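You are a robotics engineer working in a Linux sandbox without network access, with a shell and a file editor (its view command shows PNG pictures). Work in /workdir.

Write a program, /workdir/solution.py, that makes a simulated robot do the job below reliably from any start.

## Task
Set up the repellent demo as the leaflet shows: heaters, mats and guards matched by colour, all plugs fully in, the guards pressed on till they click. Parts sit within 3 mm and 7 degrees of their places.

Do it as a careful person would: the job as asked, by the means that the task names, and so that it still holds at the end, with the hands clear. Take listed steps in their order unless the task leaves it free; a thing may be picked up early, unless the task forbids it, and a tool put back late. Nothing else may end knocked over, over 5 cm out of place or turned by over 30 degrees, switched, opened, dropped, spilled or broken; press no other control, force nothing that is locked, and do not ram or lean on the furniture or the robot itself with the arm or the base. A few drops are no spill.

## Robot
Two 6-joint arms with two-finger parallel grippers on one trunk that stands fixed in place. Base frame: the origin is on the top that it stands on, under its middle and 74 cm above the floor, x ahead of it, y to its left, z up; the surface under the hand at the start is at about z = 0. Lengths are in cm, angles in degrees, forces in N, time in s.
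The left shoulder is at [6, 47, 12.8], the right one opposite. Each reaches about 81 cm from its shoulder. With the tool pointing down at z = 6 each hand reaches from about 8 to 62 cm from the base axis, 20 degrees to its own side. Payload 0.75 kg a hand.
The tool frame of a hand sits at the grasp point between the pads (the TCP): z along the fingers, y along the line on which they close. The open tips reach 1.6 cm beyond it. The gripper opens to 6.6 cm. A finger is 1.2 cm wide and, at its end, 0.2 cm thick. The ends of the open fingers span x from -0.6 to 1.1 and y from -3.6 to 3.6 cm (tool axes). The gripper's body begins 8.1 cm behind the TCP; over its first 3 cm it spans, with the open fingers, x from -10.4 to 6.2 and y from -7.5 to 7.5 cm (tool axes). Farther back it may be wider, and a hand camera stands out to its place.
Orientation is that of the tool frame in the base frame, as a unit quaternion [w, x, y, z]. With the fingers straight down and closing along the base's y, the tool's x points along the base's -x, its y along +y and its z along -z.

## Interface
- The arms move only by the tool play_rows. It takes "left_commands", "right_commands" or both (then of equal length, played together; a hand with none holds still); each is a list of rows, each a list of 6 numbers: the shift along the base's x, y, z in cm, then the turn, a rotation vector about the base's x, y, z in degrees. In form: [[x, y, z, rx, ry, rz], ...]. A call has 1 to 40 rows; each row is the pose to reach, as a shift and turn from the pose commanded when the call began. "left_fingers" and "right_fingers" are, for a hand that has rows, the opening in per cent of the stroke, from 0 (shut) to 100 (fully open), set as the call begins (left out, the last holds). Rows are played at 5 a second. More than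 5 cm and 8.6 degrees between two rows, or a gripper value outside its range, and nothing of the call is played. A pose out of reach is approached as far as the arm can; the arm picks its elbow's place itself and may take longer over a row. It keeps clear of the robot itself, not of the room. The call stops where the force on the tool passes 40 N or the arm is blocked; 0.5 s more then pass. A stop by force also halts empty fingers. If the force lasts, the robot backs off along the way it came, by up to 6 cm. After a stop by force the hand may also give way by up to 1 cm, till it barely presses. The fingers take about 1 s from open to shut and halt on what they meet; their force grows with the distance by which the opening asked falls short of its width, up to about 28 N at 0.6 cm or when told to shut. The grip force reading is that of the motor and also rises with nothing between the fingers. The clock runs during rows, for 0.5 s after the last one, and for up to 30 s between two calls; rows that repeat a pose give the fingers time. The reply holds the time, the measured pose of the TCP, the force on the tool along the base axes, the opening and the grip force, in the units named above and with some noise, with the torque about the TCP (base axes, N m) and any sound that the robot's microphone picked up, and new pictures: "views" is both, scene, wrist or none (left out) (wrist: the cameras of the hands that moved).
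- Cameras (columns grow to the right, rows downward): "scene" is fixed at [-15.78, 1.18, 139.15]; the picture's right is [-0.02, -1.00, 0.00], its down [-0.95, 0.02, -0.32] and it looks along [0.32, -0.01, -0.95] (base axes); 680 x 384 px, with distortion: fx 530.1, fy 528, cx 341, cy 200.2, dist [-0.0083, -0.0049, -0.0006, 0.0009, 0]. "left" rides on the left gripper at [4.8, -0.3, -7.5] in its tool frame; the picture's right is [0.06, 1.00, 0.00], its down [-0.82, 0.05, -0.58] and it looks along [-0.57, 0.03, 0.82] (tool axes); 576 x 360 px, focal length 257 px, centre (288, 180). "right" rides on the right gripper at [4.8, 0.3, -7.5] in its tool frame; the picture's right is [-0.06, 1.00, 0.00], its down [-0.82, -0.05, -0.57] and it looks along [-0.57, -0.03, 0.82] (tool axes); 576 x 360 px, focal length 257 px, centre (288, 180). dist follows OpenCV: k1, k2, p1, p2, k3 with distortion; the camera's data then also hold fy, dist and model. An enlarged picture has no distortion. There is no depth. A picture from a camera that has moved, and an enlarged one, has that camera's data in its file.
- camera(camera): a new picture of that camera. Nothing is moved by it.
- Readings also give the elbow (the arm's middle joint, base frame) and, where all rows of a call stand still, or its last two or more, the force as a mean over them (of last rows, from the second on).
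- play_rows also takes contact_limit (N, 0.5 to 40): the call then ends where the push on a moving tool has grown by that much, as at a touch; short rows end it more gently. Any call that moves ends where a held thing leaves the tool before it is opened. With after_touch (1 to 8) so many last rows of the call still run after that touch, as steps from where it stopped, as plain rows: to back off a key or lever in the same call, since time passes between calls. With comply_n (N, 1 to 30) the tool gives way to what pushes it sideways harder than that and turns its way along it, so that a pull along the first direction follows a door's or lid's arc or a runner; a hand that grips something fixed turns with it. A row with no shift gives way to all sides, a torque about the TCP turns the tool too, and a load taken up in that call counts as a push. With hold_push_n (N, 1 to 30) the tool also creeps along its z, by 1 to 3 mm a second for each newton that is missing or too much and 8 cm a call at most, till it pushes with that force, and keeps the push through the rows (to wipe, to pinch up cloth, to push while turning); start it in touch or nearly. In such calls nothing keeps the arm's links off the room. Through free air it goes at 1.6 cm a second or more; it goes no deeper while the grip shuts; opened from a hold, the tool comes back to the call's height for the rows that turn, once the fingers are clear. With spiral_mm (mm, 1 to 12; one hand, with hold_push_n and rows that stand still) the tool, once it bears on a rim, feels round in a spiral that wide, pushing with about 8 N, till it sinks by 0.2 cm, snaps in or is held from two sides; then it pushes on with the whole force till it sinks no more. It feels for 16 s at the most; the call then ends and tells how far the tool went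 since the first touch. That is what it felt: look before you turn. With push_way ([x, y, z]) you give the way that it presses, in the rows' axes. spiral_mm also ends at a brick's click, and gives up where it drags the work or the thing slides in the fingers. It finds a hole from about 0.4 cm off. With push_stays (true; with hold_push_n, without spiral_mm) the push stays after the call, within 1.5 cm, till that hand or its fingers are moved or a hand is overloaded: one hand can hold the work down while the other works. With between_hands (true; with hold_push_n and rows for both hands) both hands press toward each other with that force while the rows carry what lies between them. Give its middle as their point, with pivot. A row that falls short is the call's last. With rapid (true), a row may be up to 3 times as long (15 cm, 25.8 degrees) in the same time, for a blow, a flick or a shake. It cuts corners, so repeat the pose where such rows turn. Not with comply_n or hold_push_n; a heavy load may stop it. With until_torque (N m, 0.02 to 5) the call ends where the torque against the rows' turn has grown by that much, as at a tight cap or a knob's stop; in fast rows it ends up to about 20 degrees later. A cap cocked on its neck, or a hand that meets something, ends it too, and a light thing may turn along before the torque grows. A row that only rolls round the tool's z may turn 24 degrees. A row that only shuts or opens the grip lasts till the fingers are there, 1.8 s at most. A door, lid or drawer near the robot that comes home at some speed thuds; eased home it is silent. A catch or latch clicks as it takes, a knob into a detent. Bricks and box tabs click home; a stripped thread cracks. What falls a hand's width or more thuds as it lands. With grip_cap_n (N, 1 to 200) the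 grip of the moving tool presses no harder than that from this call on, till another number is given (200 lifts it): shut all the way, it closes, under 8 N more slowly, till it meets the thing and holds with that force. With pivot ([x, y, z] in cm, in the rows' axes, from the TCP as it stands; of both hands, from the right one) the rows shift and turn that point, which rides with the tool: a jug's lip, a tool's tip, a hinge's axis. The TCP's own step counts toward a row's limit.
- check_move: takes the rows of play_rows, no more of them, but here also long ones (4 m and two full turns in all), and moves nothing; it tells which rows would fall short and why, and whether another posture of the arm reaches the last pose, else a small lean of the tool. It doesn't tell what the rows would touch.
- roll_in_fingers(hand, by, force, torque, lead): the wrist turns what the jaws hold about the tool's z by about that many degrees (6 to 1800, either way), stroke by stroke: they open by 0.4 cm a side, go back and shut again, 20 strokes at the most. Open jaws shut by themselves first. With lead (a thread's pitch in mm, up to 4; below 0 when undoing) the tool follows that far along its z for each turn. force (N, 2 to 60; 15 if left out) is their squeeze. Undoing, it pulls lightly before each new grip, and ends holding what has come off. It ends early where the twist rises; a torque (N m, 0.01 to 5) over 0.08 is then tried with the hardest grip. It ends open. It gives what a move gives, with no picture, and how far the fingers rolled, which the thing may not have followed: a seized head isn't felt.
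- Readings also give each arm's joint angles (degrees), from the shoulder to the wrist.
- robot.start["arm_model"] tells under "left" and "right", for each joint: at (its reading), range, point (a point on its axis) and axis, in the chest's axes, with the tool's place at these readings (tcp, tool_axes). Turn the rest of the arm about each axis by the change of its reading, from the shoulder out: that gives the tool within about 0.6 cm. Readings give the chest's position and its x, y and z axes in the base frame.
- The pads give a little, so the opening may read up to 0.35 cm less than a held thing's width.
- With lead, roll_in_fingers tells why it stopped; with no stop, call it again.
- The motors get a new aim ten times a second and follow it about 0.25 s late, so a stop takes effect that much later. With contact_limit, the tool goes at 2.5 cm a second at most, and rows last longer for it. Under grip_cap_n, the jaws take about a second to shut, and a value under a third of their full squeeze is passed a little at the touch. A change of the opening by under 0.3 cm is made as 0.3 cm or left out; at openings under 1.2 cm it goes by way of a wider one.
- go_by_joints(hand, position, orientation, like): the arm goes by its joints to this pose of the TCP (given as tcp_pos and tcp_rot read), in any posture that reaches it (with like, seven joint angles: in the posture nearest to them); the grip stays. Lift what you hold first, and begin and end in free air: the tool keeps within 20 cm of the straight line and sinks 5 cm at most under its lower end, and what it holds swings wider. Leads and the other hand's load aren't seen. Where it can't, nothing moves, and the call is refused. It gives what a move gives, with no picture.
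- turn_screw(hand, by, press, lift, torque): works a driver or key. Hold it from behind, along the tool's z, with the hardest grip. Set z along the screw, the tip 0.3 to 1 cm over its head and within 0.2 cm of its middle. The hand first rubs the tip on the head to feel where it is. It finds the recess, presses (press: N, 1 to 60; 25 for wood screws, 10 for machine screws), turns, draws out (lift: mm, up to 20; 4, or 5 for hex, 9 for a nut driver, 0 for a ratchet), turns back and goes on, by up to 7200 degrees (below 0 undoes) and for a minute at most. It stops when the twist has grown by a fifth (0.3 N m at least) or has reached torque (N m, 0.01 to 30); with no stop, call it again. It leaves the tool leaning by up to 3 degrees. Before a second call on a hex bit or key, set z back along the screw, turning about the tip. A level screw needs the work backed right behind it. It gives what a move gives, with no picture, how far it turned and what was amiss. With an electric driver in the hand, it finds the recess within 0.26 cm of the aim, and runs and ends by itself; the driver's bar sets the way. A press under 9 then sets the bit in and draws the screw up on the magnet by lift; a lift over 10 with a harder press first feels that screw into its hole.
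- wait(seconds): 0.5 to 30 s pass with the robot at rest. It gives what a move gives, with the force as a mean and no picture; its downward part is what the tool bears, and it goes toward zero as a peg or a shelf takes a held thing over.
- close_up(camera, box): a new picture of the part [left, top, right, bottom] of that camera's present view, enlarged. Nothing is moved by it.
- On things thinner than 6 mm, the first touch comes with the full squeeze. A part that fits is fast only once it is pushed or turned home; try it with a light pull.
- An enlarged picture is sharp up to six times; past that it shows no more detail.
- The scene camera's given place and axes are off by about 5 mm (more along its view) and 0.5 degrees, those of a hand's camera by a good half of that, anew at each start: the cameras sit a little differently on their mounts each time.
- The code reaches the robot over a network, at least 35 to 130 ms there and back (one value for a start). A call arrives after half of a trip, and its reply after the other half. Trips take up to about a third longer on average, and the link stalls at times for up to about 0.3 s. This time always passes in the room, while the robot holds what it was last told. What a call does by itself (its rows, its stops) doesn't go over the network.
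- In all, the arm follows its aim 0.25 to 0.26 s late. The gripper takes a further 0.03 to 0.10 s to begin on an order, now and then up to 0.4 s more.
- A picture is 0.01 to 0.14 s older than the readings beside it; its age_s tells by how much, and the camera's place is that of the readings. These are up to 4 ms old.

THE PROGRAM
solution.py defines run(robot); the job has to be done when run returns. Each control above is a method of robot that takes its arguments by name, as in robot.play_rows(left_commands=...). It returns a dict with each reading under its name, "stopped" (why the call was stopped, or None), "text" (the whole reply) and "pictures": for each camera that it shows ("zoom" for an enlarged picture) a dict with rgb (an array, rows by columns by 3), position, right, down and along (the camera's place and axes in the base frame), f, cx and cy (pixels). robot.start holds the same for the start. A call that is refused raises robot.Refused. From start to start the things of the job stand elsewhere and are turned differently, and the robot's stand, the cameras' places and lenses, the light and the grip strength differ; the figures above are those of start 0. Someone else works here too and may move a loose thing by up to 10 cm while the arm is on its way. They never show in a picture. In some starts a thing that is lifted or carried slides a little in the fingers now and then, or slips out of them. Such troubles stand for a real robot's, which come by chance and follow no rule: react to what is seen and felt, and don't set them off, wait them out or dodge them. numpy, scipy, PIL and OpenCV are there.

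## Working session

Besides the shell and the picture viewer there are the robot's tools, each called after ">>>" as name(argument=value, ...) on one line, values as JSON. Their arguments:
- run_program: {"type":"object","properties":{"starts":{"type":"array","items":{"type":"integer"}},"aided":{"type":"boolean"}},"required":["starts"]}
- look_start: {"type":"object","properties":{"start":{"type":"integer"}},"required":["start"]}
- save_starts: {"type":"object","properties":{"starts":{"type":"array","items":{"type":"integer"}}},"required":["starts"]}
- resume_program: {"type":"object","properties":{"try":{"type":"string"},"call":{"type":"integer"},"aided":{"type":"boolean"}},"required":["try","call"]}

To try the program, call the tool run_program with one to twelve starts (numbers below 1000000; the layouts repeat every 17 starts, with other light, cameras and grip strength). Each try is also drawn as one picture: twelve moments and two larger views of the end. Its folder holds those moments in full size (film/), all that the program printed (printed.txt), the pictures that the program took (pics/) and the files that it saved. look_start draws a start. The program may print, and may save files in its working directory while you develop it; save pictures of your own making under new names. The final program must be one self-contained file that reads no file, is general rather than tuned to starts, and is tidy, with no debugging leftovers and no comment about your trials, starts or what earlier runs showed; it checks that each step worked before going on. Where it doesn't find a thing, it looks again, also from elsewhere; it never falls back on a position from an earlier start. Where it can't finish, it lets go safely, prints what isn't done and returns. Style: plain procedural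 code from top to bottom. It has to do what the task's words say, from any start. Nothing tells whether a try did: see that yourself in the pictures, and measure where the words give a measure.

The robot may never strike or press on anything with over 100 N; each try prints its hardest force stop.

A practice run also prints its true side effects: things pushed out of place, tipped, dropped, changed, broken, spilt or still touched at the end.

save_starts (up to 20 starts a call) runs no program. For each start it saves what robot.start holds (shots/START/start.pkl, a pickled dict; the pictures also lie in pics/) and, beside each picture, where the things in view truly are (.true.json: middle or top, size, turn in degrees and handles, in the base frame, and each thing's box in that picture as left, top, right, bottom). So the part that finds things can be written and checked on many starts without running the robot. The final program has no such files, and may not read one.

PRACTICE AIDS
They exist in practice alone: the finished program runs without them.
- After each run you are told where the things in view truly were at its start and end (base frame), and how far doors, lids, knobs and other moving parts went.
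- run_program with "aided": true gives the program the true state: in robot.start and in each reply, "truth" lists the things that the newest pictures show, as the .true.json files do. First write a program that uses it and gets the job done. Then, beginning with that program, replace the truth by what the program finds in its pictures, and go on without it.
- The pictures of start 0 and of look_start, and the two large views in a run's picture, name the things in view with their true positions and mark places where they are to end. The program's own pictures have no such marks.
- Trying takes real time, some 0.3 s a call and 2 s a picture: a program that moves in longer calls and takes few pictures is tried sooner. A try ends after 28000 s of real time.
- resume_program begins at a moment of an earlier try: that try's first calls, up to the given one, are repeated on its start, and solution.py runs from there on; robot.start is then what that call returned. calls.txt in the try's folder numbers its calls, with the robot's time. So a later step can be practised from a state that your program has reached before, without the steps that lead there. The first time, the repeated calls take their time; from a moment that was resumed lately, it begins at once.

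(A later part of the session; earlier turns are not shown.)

```bash
cd /workdir && ls src exp tmp runs && wc -l src/*
```

```text
exp:
base0.py
board.py
e1.py
e10.py
e11.py
e12.py
e2.py
e3.py
e4.py
e5.py
e6.py
e7.py
e8.py
e9.py
err.py
err2.py
fing.py
fing2.py
lag.py
log.py
none.py
parts.py
r1.py
replay.py

runs:
002_start0
003_start0
004_start0
005_start0
005_start17
005_start8
006_start8
007_start2
007_start5
008_start2
008_start5
009_start5
010_start5
011_start5
012_start5
013_start5
014_start17
014_start18
014_start20
014_start21
014_start24
014_start26
014_start28
014_start29
014_start30
014_start31
014_start32
014_start33
015_start17
015_start18
015_start19
015_start20
015_start22
015_start23
015_start26
015_start28
015_start29
015_start31
015_start32
015_start33
016_start19
016_start26
017_start34
017_start36
017_start39
018_start36
019_start36

src:
00_head.py
10_models.py
15_things.py
20_vision.py
30_kin.py
33_room.py
35_move.py
40_look.py
45_find.py
50_plan.py
60_handle.py
70_run.py

tmp:
a.png
a0.png
a1.png
b.png
boardpar.pkl
err.pkl
m1.png
m2.png
o1
o2
poses18.pkl
poses19.pkl
poses20.pkl
poses22.pkl
poses23.pkl
poses26.pkl
poses28.pkl
poses31.pkl
poses32.pkl
poses33.pkl
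res.py
stops.py
t.py
t1.py
t2.py
t3.py
t4.py
t5.py
t6.py
  100 src/00_head.py
   47 src/10_models.py
   70 src/15_things.py
  197 src/20_vision.py
   89 src/30_kin.py
  115 src/33_room.py
  124 src/35_move.py
  199 src/40_look.py
  313 src/45_find.py
  130 src/50_plan.py
  318 src/60_handle.py
   49 src/70_run.py
 1751 total
```

```bash
cd /workdir && cat src/00_head.py src/10_models.py src/15_things.py
```

```text
"""Set up the repellent demo: socket cover, heaters, mats, guards and scent card, in the leaflet's order.

Lengths are in cm, angles in degrees, and a pose is a 4 x 4 matrix in the base frame.
"""
import itertools

import cv2
import numpy as np
from scipy.optimize import least_squares
from scipy.spatial import ConvexHull
from scipy.spatial.transform import Rotation

X, Y, Z = np.eye(3)
HANDS = ("left", "right")
SCENTS = ("lemon", "iris", "rose")
RANDOM = np.random.default_rng(0)


# ---------------------------------------------------------------- poses

def shift(x=0.0, y=0.0, z=0.0):
    T = np.eye(4)
    T[:3, 3] = x, y, z
    return T


def turn(axis, degrees=1.0):
    T = np.eye(4)
    T[:3, :3] = cv2.Rodrigues(np.radians(degrees) * np.asarray(axis, float))[0]
    return T


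def frame(x, y, z, origin):
    T = np.eye(4)
    T[:3] = np.column_stack([x, y, z, origin])
    return T


def inv(T):
    return frame(*T[:3, :3], -T[:3, :3].T @ T[:3, 3])


def apply(T, points):
    return np.asarray(points, float) @ T[:3, :3].T + T[:3, 3]


def unit(v):
    return v / (np.linalg.norm(v, axis=-1, keepdims=True) + 1e-12)


def pose_of(six):
    """The pose of a shift and a rotation vector."""
    return shift(*six[:3]) @ turn(six[3:])


def six_of(T):
    return np.r_[T[:3, 3], Rotation.from_matrix(T[:3, :3]).as_rotvec(degrees=True)]


def row_between(A, B):
    """The shift and the turn, both in base axes, that take pose A to pose B."""
    return np.r_[B[:3, 3] - A[:3, 3], six_of(B @ inv(A))[3:]]


def moved(T, row):
    """Pose T after a shift and a turn about its own origin, both in base axes."""
    out = turn(row[3:]) @ T
    out[:3, 3] = T[:3, 3] + row[:3]
    return out


def raised(T, height):
    return shift(z=height) @ T


def gap(A, B):
    """The distance and the angle between two poses."""
    row = row_between(A, B)
    return np.linalg.norm(row[:3]), np.linalg.norm(row[3:])


def heading(v):
    return np.degrees(np.arctan2(v[1], v[0]))


def angle(a, b):
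    return np.degrees(np.arccos(np.clip(unit(a) @ unit(b), -1, 1)))


def wrap(degrees):
    return (degrees + 180) % 360 - 180


def level(T, height):
    """Pose T set upright at the given height."""
    return shift(T[0, 3], T[1, 3], height) @ turn(Z, heading(T[:3, 0]))


DOWN = turn(Y, 180)


# ---------------------------------------------------------------- shapes of the things

TINTS = {"lemon": (1.31, 1.17, 0.27), "iris": (0.63, 0.51, 1.0), "rose": (1.24, 0.72, 0.97), "green": (0.28, 0.42, 0.28)}
COLOURS = (*TINTS, "white", "grey", "black", "any")
SILHOUETTE, SHARP, PATCH, LINE = range(4)


def box(size, foot, colour, radius=0.0):
    """A box given by its size and the middle of its underside."""
    half = np.array(size) / 2
    return {"middle": np.array(foot) + half[2] * Z, "half": half, "colour": colour, "radius": radius}


def patch(middle, size, colour, normal=Z, along=X, corner=0.0, kind=PATCH):
    """A rectangle printed on a face or cut into it."""
    return {"middle": np.array(middle, float), "half": np.array(size) / 2, "colour": colour, "normal": normal,
            "along": along, "corner": corner, "kind": kind}


def shape(boxes, patches=(), outline=(), spacing=0.2):
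    """A thing made of boxes, patches and black outline strokes, with sample points along all its edges."""
    rows = []

    def add(middle, along, reach, first, second, radius, colour, kind, owner):
        count = max(2, round(2 * reach / spacing))
        for s in (np.arange(count) + 0.5) / count * 2 - 1:
            rows.append([*(middle + s * reach * along), *along, *first, *second, radius, COLOURS.index(colour), kind, owner])

    for owner, b in enumerate(boxes):
        inner = b["half"] - b["radius"]
        for k, s, t in itertools.product(range(3), (-1, 1), (-1, 1)):
            along, first, second = np.roll(np.eye(3), -k, axis=0) * [[1], [s], [t]]
            add(b["middle"] + inner * (first + second), along, inner[k] * 0.92, first, second, b["radius"], b["colour"],
                SILHOUETTE if b["radius"] > 0.1 else SHARP, owner)
    for p in patches:
        axes = p["along"], np.cross(p["normal"], p["along"])
        for k, s in itertools.product((0, 1), (-1, 1)):
            add(p["middle"] + s * p["half"][k] * axes[k], axes[1 - k], 0.85 * p["half"][1 - k] - p["corner"], p["normal"],
                s * axes[k], 0.0, p["colour"], p["kind"], -1)
    for a, b, facing, outward in outline:
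        add((a + b) / 2, unit(b - a), np.linalg.norm(b - a) / 2, facing, outward, 0.0, "black", PATCH, -1)
    rows = np.array(rows)
    return {"boxes": boxes, "patches": patches, "point": rows[:, :3], "along": rows[:, 3:6], "first": rows[:, 6:9], "second": rows[:, 9:12],
            "radius": rows[:, 12], "colour": rows[:, 13].astype(int), "kind": rows[:, 14].astype(int),
            "owner": rows[:, 15].astype(int)}


def finger_outline(opening):
    """The strokes by which the two fingers show against the room in their hand's camera."""
    strokes = []
    for s in (-1, 1):
        near, far, heel, rim, back = (np.array([x, s * (opening / 2 + y), z]) for x, y, z in (
            (0.8, -0.035, 1.6), (-0.17, -0.035, 1.6), (-1.5, 0.343, -2), (0.8, 0.165, 1.6), (1.613, 1.415, -2)))
        for a, b, outward in ((far, near, -s * Y), (far, heel, -s * Y), (rim, back, X)):
            strokes.append((a + 0.1 * (b - a), a + 0.8 * (b - a), unit(X / 2 - Z), outward))
    return shape([], [], strokes, spacing=0.1)


def finger_hulls(opening):
    """Corner points, in the tool's frame, of convex pieces that hold the two fingers."""
    blade = [(0.8, 0, 1.6), (0.8, 0.2, 1.6), (-0.2, 0, 1.6), (-0.2, 0.2, 1.6), (2.4, 2.4, -4.8), (2.4, 0.1, -4.8),
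             (-2.5, 0.55, -4.8), (-2.5, 2.2, -4.8)]
    root = [(2.2, 0.2, -3.7), (2.7, 0.2, -4.0), (2.75, 2.1, -4.0), (3.1, 0.2, -5.0), (3.1, 2.1, -5.0), (2.6, 0.1, -6.8),
            (2.6, 2.1, -6.8), (-2.5, 0.5, -5.0), (-2.5, 2.1, -5.0)]
    return [(np.array(piece) + opening / 2 * Y) * [1, s, 1] for piece in (blade, root) for s in (-1, 1)]


def mask_fingers(view, tool, opening):
    for hull in finger_hulls(opening):
        corners = np.clip(project(view, apply(tool, hull)), -9000, 9000)
        cv2.fillConvexPoly(view["blind"], cv2.convexHull(corners.astype(np.int32)), 1)
    grow = 2 * int(1 + view["focal"][0] / 160) + 1
    view["blind"] = cv2.dilate(view["blind"], np.ones((grow, grow), np.uint8))


BOARD_TOP, STRIP_TOP, RAIL_TOP, RAIL_Y = 0.8, 4.2, 2.55, 6.2
SOCKETS = {"lemon": -11.7, "iris": -3.9, "spare": 3.9, "rose": 11.7}
BOARD = shape(
    [box((35.93, 14.92, BOARD_TOP), (0, 0, 0), "green", 0.12),
     box((32.02, 5.62, STRIP_TOP - BOARD_TOP), (0, 0, BOARD_TOP), "white", 0.45),
     box((17.17, 1.28, RAIL_TOP - BOARD_TOP), (0, RAIL_Y, BOARD_TOP), "green")],
    [patch((0, RAIL_Y, RAIL_TOP), (16.08, 0.36), "any")]
    + [patch((x, 0, STRIP_TOP), (4.72, 3.68), "white", corner=0.3, kind=LINE) for x in SOCKETS.values()]
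    + [patch((x + s, 0, STRIP_TOP), (0.27, 0.8), "black") for x in SOCKETS.values() for s in (-0.635, 0.635)]
    + [patch((x, -5.3, BOARD_TOP), (6.65, 2.66), name if name in TINTS else "white", corner=0.3) for name, x in SOCKETS.items()],
    spacing=0.4)


def heater_shape(colour):
    blades = [box((0.15, 0.64, BLADE - 0.2), (x, 0, 0.2 - BLADE), "any") for x in (-0.635, 0.635)]
    return shape([box((4.4, 5.2, HEATER_TOP), (0, 0, 0), colour, 0.38), box((2.97, 1.18, 0.77), (0, 0, HEATER_TOP), "any")] + blades,
                 [patch((0, 0, HEATER_TOP + 0.77), (2.35, 0.4), "any")])


def guard_shape(colour):
    vents = [patch((x, 0.9 * s, 1.75), (0.21, 1.29), "any", s * Y) for s in (-1, 1) for x in (-0.9, -0.3, 0.3, 0.9)]
    return shape([box((3.6, 1.8, 2.9), (0, 0, 0), colour)], vents, spacing=0.15)


BLADE, HEATER_TOP, COLLAR_TOP = 1.6, 3.4, 4.2
MODELS = {
    "board": BOARD,
    "cover": shape([box((3.6, 3.2, 0.3), (0, 0, 0), "white", 0.11), box((2.6, 0.8, 1.6), (0, 0, 0.3), "white", 0.18)]
                   + [box((0.15, 0.64, BLADE - 0.1), (x, 0, 0.1 - BLADE), "any") for x in (-0.635, 0.635)], spacing=0.15),
    **{scent + " heater": heater_shape(scent) for scent in SCENTS},
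    **{scent + " mat": shape([box((2.2, 0.3, 3.5), (0, 0, 0), scent)], spacing=0.1) for scent in SCENTS},
    **{scent + " guard": guard_shape(scent) for scent in SCENTS},
    "card": shape([box((16, 0.3, 12.5), (0, 0, 0), "green")], spacing=0.3),
    "plug holder": shape([box((14, 15, 2.4), (0, 0, 0), "grey")], spacing=0.4),
    "mat holder": shape([box((18, 10, 2.6), (0, 0, 0), "grey")], spacing=0.4),
    "leaflet": shape([box((42, 0.3, 30), (0, 0, 0), "white")], spacing=0.6),
    "unseen": shape([box((70, 140, 13), (25, 0, 0), "any"), box((30, 80, 27), (67, 0, 0), "any")], spacing=50),
}
ROOM = shape([box((11, 11, 9), (0, 0, 0), "black", 3), box((4, 4, 60), (-1, 0, 0), "black", 2)]
             + [box(size, (6, y, 0), "black", radius) for y in (-47, 47) for size, radius in (((20.5, 20.5, 2.5), 1.2), ((14, 14, 17), 5))],
             spacing=50)
```

```bash
cd /workdir && cat src/15_things.py | head -5; cat src/20_vision.py src/30_kin.py
```

```text
def finger_outline(opening):
    """The strokes by which the two fingers show against the room in their hand's camera."""
    strokes = []
    for s in (-1, 1):

# ---------------------------------------------------------------- pictures

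def make_view(picture, pose):
    """A picture, freed of distortion and colour cast, with a map for each colour and the camera's pose."""
    rgb = picture["rgb"]
    f, fy, cx, cy = picture["f"], picture.get("fy", picture["f"]), picture["cx"] - 0.5, picture["cy"] - 0.5
    if "dist" in picture:
        K = np.array([[f, 0, cx], [0, fy, cy], [0, 0, 1]])
        rgb = cv2.undistort(rgb, K, np.array(picture["dist"], float))
    rgb = rgb.astype(np.float32)
    pixels = rgb[::3, ::3].reshape(-1, 3)
    high, low = pixels.max(1), pixels.min(1)
    neutral = pixels[(high - low < 0.27 * high) & (high > 70)]
    rgb /= np.median(neutral, 0) if len(neutral) > 100 else 120.0
    smooth = cv2.GaussianBlur(rgb, (0, 0), 0.7)
    light = smooth.mean(2)
    chroma = (smooth - light[..., None]) / (light[..., None] + 0.04)
    strength = np.linalg.norm(chroma, axis=2)
    maps = []
    for tint in TINTS.values():
        own = (np.array(tint) - np.mean(tint)) / (np.mean(tint) + 0.04)
        share = chroma @ (own / (own @ own)).astype(np.float32)
        hue = share * np.linalg.norm(own) / (strength + 0.01)
        maps.append(np.clip((share - 0.2) / 0.5, 0, 1) * np.clip((hue - 0.72) / 0.13, 0, 1))
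    plain = 1 - np.max(maps, 0)
    maps += [plain * np.clip((light - 0.45) / 0.4, 0, 1), plain * np.clip((1.0 - light) / 0.3, 0, 1),
             plain * np.clip((0.6 - light) / 0.3, 0, 1), np.ones_like(light)]
    return {"rgb": rgb, "light": light, "maps": np.array(maps, np.float32), "focal": np.array([f, fy]),
            "centre": np.array([cx, cy]), "pose": pose, "blind": np.zeros(light.shape, np.uint8)}


def camera_pose(picture):
    T = frame(picture["right"], picture["down"], picture["along"], picture["position"])
    return pose_of(six_of(T))


def project(view, points):
    local = apply(inv(view["pose"]), points)
    return local[..., :2] / np.maximum(local[..., 2:], 0.3) * view["focal"] + view["centre"]


def rays(view, pixels):
    flat = (np.asarray(pixels, float) - view["centre"]) / view["focal"]
    return np.concatenate([flat, np.ones_like(flat[..., :1])], -1) @ view["pose"][:3, :3].T


def on_level(view, pixels, height):
    """Where the pixels' rays meet the given height."""
    way, eye = rays(view, pixels), view["pose"][:3, 3]
    return eye + way * (height - eye[2]) / np.minimum(way[..., 2:], -1e-3)


def sample(image, pixels):
    pixels = pixels.astype(np.float32)
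    return cv2.remap(image, pixels[..., 0], pixels[..., 1], cv2.INTER_LINEAR, borderMode=cv2.BORDER_REPLICATE)


def in_sight(view, pixels, border=3):
    """Which pixels lie in the picture and clear of its blind parts."""
    height, width = view["blind"].shape
    inside = ((pixels >= border) & (pixels < [width - border, height - border])).all(-1)
    index = np.where(inside[..., None], pixels, 0).astype(int)
    return inside & (view["blind"][index[..., 1], index[..., 0]] == 0)


def shadowed(b, points, eye, grow):
    """Which points the box hides from the eye."""
    way = eye - points
    way[np.abs(way) < 1e-9] = 1e-9
    half = np.maximum(b["half"] + grow, 0.01)
    low, high = (b["middle"] - half - points) / way, (b["middle"] + half - points) / way
    enter, leave = np.minimum(low, high).max(1), np.maximum(low, high).min(1)
    return (leave > np.maximum(enter, 0)) & (enter < 1)


def visible_edges(model, T, view, others=()):
    """The model's edge samples that show in the view: their pixels, normals and how they move with the pose."""
    to_camera = inv(view["pose"]) @ T
    eye = inv(to_camera)[:3, 3]
    sight = unit(model["point"] - eye)
    first, second = (model["first"] * sight).sum(1), (model["second"] * sight).sum(1)
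    kind = model["kind"]
    rim = (kind <= SHARP) & (first * second < 0)
    crease = (kind == SHARP) & (first < -0.15) & (second < -0.15)
    index = np.flatnonzero(rim | crease | ((kind >= PATCH) & (first < -0.2)))
    out = unit(np.cross(model["along"][index], sight[index]))
    outward = model["second"][index] + model["first"][index] * (kind[index, None] <= SHARP)
    out *= np.where((out * outward).sum(1) < 0, -1, 1)[:, None]
    points = model["point"][index] + model["radius"][index, None] * out
    local = apply(to_camera, points)
    pixels = project(view, apply(T, points))
    keep = (local[:, 2] > 2) & in_sight(view, pixels)
    for owner, b in enumerate(model["boxes"]):
        keep &= (model["owner"][index] == owner) | ~shadowed(b, points, eye, -0.02 - 0.1 * b["radius"])
    for other, pose in others:
        to_other = inv(pose) @ T
        for b in other["boxes"]:
            keep &= ~shadowed(b, apply(to_other, points), apply(to_other, eye), -0.02)
    index, points, local, pixels, out = index[keep], points[keep], local[keep], pixels[keep], out[keep]
    lens = np.zeros((len(index), 2, 3))
    lens[:, 0, 0] = lens[:, 1, 1] = 1
    lens[:, :, 2] = -local[:, :2] / local[:, 2:]
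    lens = (lens * view["focal"][:, None] / local[:, 2, None, None]) @ to_camera[:3, :3]
    tangent = unit(np.einsum("nij,nj->ni", lens, model["along"][index]))
    normal = tangent[:, ::-1] * [1, -1]
    normal *= np.where(np.einsum("ni,nij,nj->n", normal, lens, out) < 0, -1, 1)[:, None]
    slope = np.einsum("ni,nij->nj", normal, lens)
    return {"index": index, "pixel": pixels, "normal": normal, "tangent": tangent, "crease": crease[index],
            "slope": np.hstack([slope, np.radians(np.cross(points, slope))])}


def edge_scores(model, edges, view, reach):
    """Across each edge sample: the offsets in pixels, and how well the picture shows that edge at each."""
    offsets = np.arange(-reach - 3, reach + 3.1, 0.5)
    line = edges["pixel"][:, None] + offsets[:, None] * edges["normal"][:, None]
    aside = edges["tangent"][:, None]
    rgb = sum(sample(view["rgb"], line + s * aside) for s in (-1.5, 0, 1.5)) / 3
    rgb = cv2.GaussianBlur(rgb, (7, 1), 1.0)
    colour = model["colour"][edges["index"]]
    own = np.zeros(line.shape[:2], np.float32)
    for c in np.unique(colour):
        own[colour == c] = sample(view["maps"][c], line[colour == c])

    def at(values, step):
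        return values[:, 6 + step:values.shape[1] - 6 + step]

    light = rgb.mean(2)
    base = cv2.blur(light, (13, 1))[:, 6:-6] + 0.15
    rise = np.linalg.norm(at(rgb, 1) - at(rgb, -1), axis=2) / base
    inner, outer = at(own, -4), at(own, 4)
    score = rise / (rise + 0.12) * inner * (0.45 + 0.55 * np.clip(inner - outer, 0, 1))
    plain = colour >= len(TINTS)
    darker = (at(light, -3) < at(light, 3)) == (colour != COLOURS.index("white"))[:, None]
    score = np.where(plain[:, None], rise / (rise + 0.12) * inner * np.where(darker, 1.0, 0.5), score)
    score = np.where(edges["crease"][:, None], 0.6 * rise / (rise + 0.12) * np.minimum(inner, outer), score)
    dip = np.maximum(np.minimum(at(light, -4), at(light, 4)) - at(light, 0), 0) / base
    drawn = (model["kind"][edges["index"]] == LINE)[:, None]
    score = np.where(drawn, dip / (dip + 0.04) * np.minimum(at(own, -6), at(own, 6)), score)
    rise = np.where(drawn, at(light, -4) + at(light, 4) - 2 * at(light, 0), rise)
    before, here, after = rise[:, :-2], rise[:, 1:-1], rise[:, 2:]
    peak = (here > before) & (here >= after) & in_sight(view, line[:, 7:-7], 2)
    exact = offsets[7:-7] + 0.25 * (before - after) / np.minimum(before - 2 * here + after, -1e-6) * peak
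    return exact, score[:, 1:-1] * peak


def fit(model, T, views, slack, reaches=(12, 6, 3), others=(), prior=None, about=np.eye(4)):
    """Lay the model's edges on the views, starting at pose T.

    slack is how far (three shifts, three turns, in the frame "about" that rides on the thing) the pose may lie from the prior.
    Gives the pose, the share of its visible edges that were found, and their number.
    """
    prior = T if prior is None else prior
    strains = np.array([six_of(inv(about) @ pose_of(step) @ about) for step in 1e-3 * np.eye(6)]) * 1e3 / slack
    stiffness = strains @ strains.T
    result = {"pose": T, "share": 0.0, "count": 0}
    for reach in reaches:
        seen = [(visible_edges(model, T, view, others), view) for view in views]
        seen = [(edges, *edge_scores(model, edges, view, reach)) for edges, view in seen if len(edges["index"])]
        if not seen:
            return result
        slope = np.vstack([edges["slope"] for edges, _, _ in seen])
        offsets, scores = np.vstack([s[1] for s in seen]), np.vstack([s[2] for s in seen])
        rows = np.arange(len(slope))
        astray = six_of(inv(prior) @ T)
        step = np.zeros(6)
        for width in np.geomspace(0.7 * reach, 0.25 * reach, 8):
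            miss = offsets - (slope @ step)[:, None]
            merit = scores ** 2 / (1 + (miss / width) ** 2) ** 2
            best = merit.argmax(1)
            weight = merit[rows, best] / (1 + width ** 2)
            normal = slope.T @ (weight[:, None] * slope) + stiffness
            step = np.linalg.solve(normal, slope.T @ (weight * offsets[rows, best]) - stiffness @ astray)
        T = T @ pose_of(step)
        miss = offsets - (slope @ step)[:, None]
        found = (np.minimum(scores / 0.4, 1) / (1 + (miss / 1.3) ** 4)).max(1)
        result = {"pose": T, "share": found.mean(), "count": found.sum()}
    return result


def slide(model, T, view, reach, others=()):
    """Turn the pose about the camera, by up to so many pixels, to where its edges meet the picture's best."""
    edges = visible_edges(model, T, view, others)
    if len(edges["index"]) < 8:
        return T
    offsets, scores = edge_scores(model, edges, view, reach)
    scores = cv2.GaussianBlur(cv2.dilate(scores.astype(np.float32), np.ones((1, 9))), (13, 1), 3)
    rows = np.arange(len(scores))[::1 + len(scores) // 400]
    local = apply(inv(view["pose"]) @ T, model["point"][edges["index"][rows]])
    flat = local[:, :2] / local[:, 2:]
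    flow = edges["normal"][rows] + flat * (flat * edges["normal"][rows]).sum(1, keepdims=True)
    steps = np.arange(-reach, reach + 1, 2.0)
    moves = np.array(list(itertools.product(steps, steps)))
    column = np.clip(np.round(2 * (moves @ flow.T + reach) - 1), 0, scores.shape[1] - 1).astype(int)
    du, dv = moves[scores[rows, column].sum(1).argmax()] / view["focal"]
    return view["pose"] @ turn([-dv, du, 0], np.degrees(1)) @ inv(view["pose"]) @ T


# ---------------------------------------------------------------- the arms' geometry

STATE = {}
ARMS = {hand: {} for hand in HANDS}
JOINT_AXES = (Z, Y, Y, Z, Y, Z)
STICTION = np.array([0.2, 1.1, 0.45, 0.25, 0.25, 0.25])
STIFFNESS = np.array([150, 300, 300, 35, 105, 25])
JOINT_RANGE = np.array([[-170, 170], [-88, 77], [26, 163], [-168, 168], [14, 121], [-168, 168]])


def forward(hand, joints):
    """The tool's pose at these joint angles."""
    arm = ARMS[hand]
    T = shift(*arm["shoulder"])
    for axis, degrees, length in zip(JOINT_AXES, joints, arm["links"]):
        T = T @ turn(axis, degrees) @ shift(z=length)
    return T


def inverse(hand, T):
    """The joint angles, elbow up, that bring the tool to this pose or as near as they can."""
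    arm = ARMS[hand]
    _, upper, fore, _, _, tool = arm["links"]
    wrist = T[:3, 3] - tool * T[:3, 2] - arm["shoulder"]
    bend = np.arccos(np.clip((wrist @ wrist - upper ** 2 - fore ** 2) / (2 * upper * fore), -1, 1))
    lean = np.arctan2(np.hypot(*wrist[:2]), wrist[2]) - np.arctan2(fore * np.sin(bend), upper + fore * np.cos(bend))
    waist = np.arctan2(wrist[1], wrist[0])
    R = (turn(Y, -np.degrees(lean + bend)) @ turn(Z, -np.degrees(waist)) @ T)[:3, :3]
    return np.degrees([waist, lean, bend, np.arctan2(R[1, 2], R[0, 2]), np.arccos(np.clip(R[2, 2], -1, 1)),
                       np.arctan2(R[2, 1], -R[2, 0])])


def true_pose(hand, joints):
    """Where the tool truly is when the motors read these angles."""
    arm = ARMS[hand]
    return forward(hand, joints + arm["bias"][:6]) @ shift(*arm["bias"][6:])


def joints_for(hand, T):
    """What the motors have to read for the tool to be truly at this pose."""
    arm = ARMS[hand]
    return inverse(hand, T @ shift(*-arm["bias"][6:])) - arm["bias"][:6]


def spare(joints):
    """How many degrees the tightest joint has to spare, with the wrist kept well off the waist's axis."""
    return min((joints - JOINT_RANGE[:, 0]).min(), (JOINT_RANGE[:, 1] - joints).min(), 2 * joints[1] + joints[2] - 24)


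def leeway(hand, T):
    """Below zero, the pose is out of reach."""
    return spare(joints_for(hand, T))


def read_pose(reply, hand):
    w, x, y, z = reply[hand + "_tcp_rot"]
    return frame(*Rotation.from_quat([x, y, z, w]).as_matrix().T, reply[hand + "_tcp_pos"])


def note(reply):
    """Keep what a reply tells about the arms, and whether a click was heard."""
    STATE["clicked"] |= any(word in str(reply.get("heard")) for word in ("snap", "click"))
    for hand, arm in ARMS.items():
        if hand + "_tcp_pos" in reply:
            arm["read"] = read_pose(reply, hand)
            joints = inverse(hand, arm["read"])
            arm["drag"] = np.clip(arm["drag"] - joints + arm.get("joints", joints), -STICTION, STICTION)
            arm["joints"] = joints
            arm["opening"] = reply[hand + "_gripper_width"]
            arm["force"] = np.array(reply[hand + "_ft_force"], float)
    return reply


def tool_pose(hand):
    return true_pose(hand, ARMS[hand]["joints"])


def set_up(robot):
    STATE.update(robot=robot, things={}, leads={}, done=[], clicked=False, failed=[])
    start = robot.start
    for hand, arm in ARMS.items():
        model = start["arm_model"][hand]
        shoulder, elbow, wrist, tcp = np.array([model["point"][1], model["point"][3], model["point"][5], model["tcp"]])
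        upper, fore, tool = np.linalg.norm([elbow - shoulder, wrist - elbow, tcp - wrist], axis=1)
        arm.update(shoulder=shoulder + start["chest position"], links=(0, upper, fore, 0, 0, tool), bias=np.zeros(9),
                   aim=read_pose(start, hand), mount=np.eye(4), drag=np.zeros(6), load=None)
    note(start)
```

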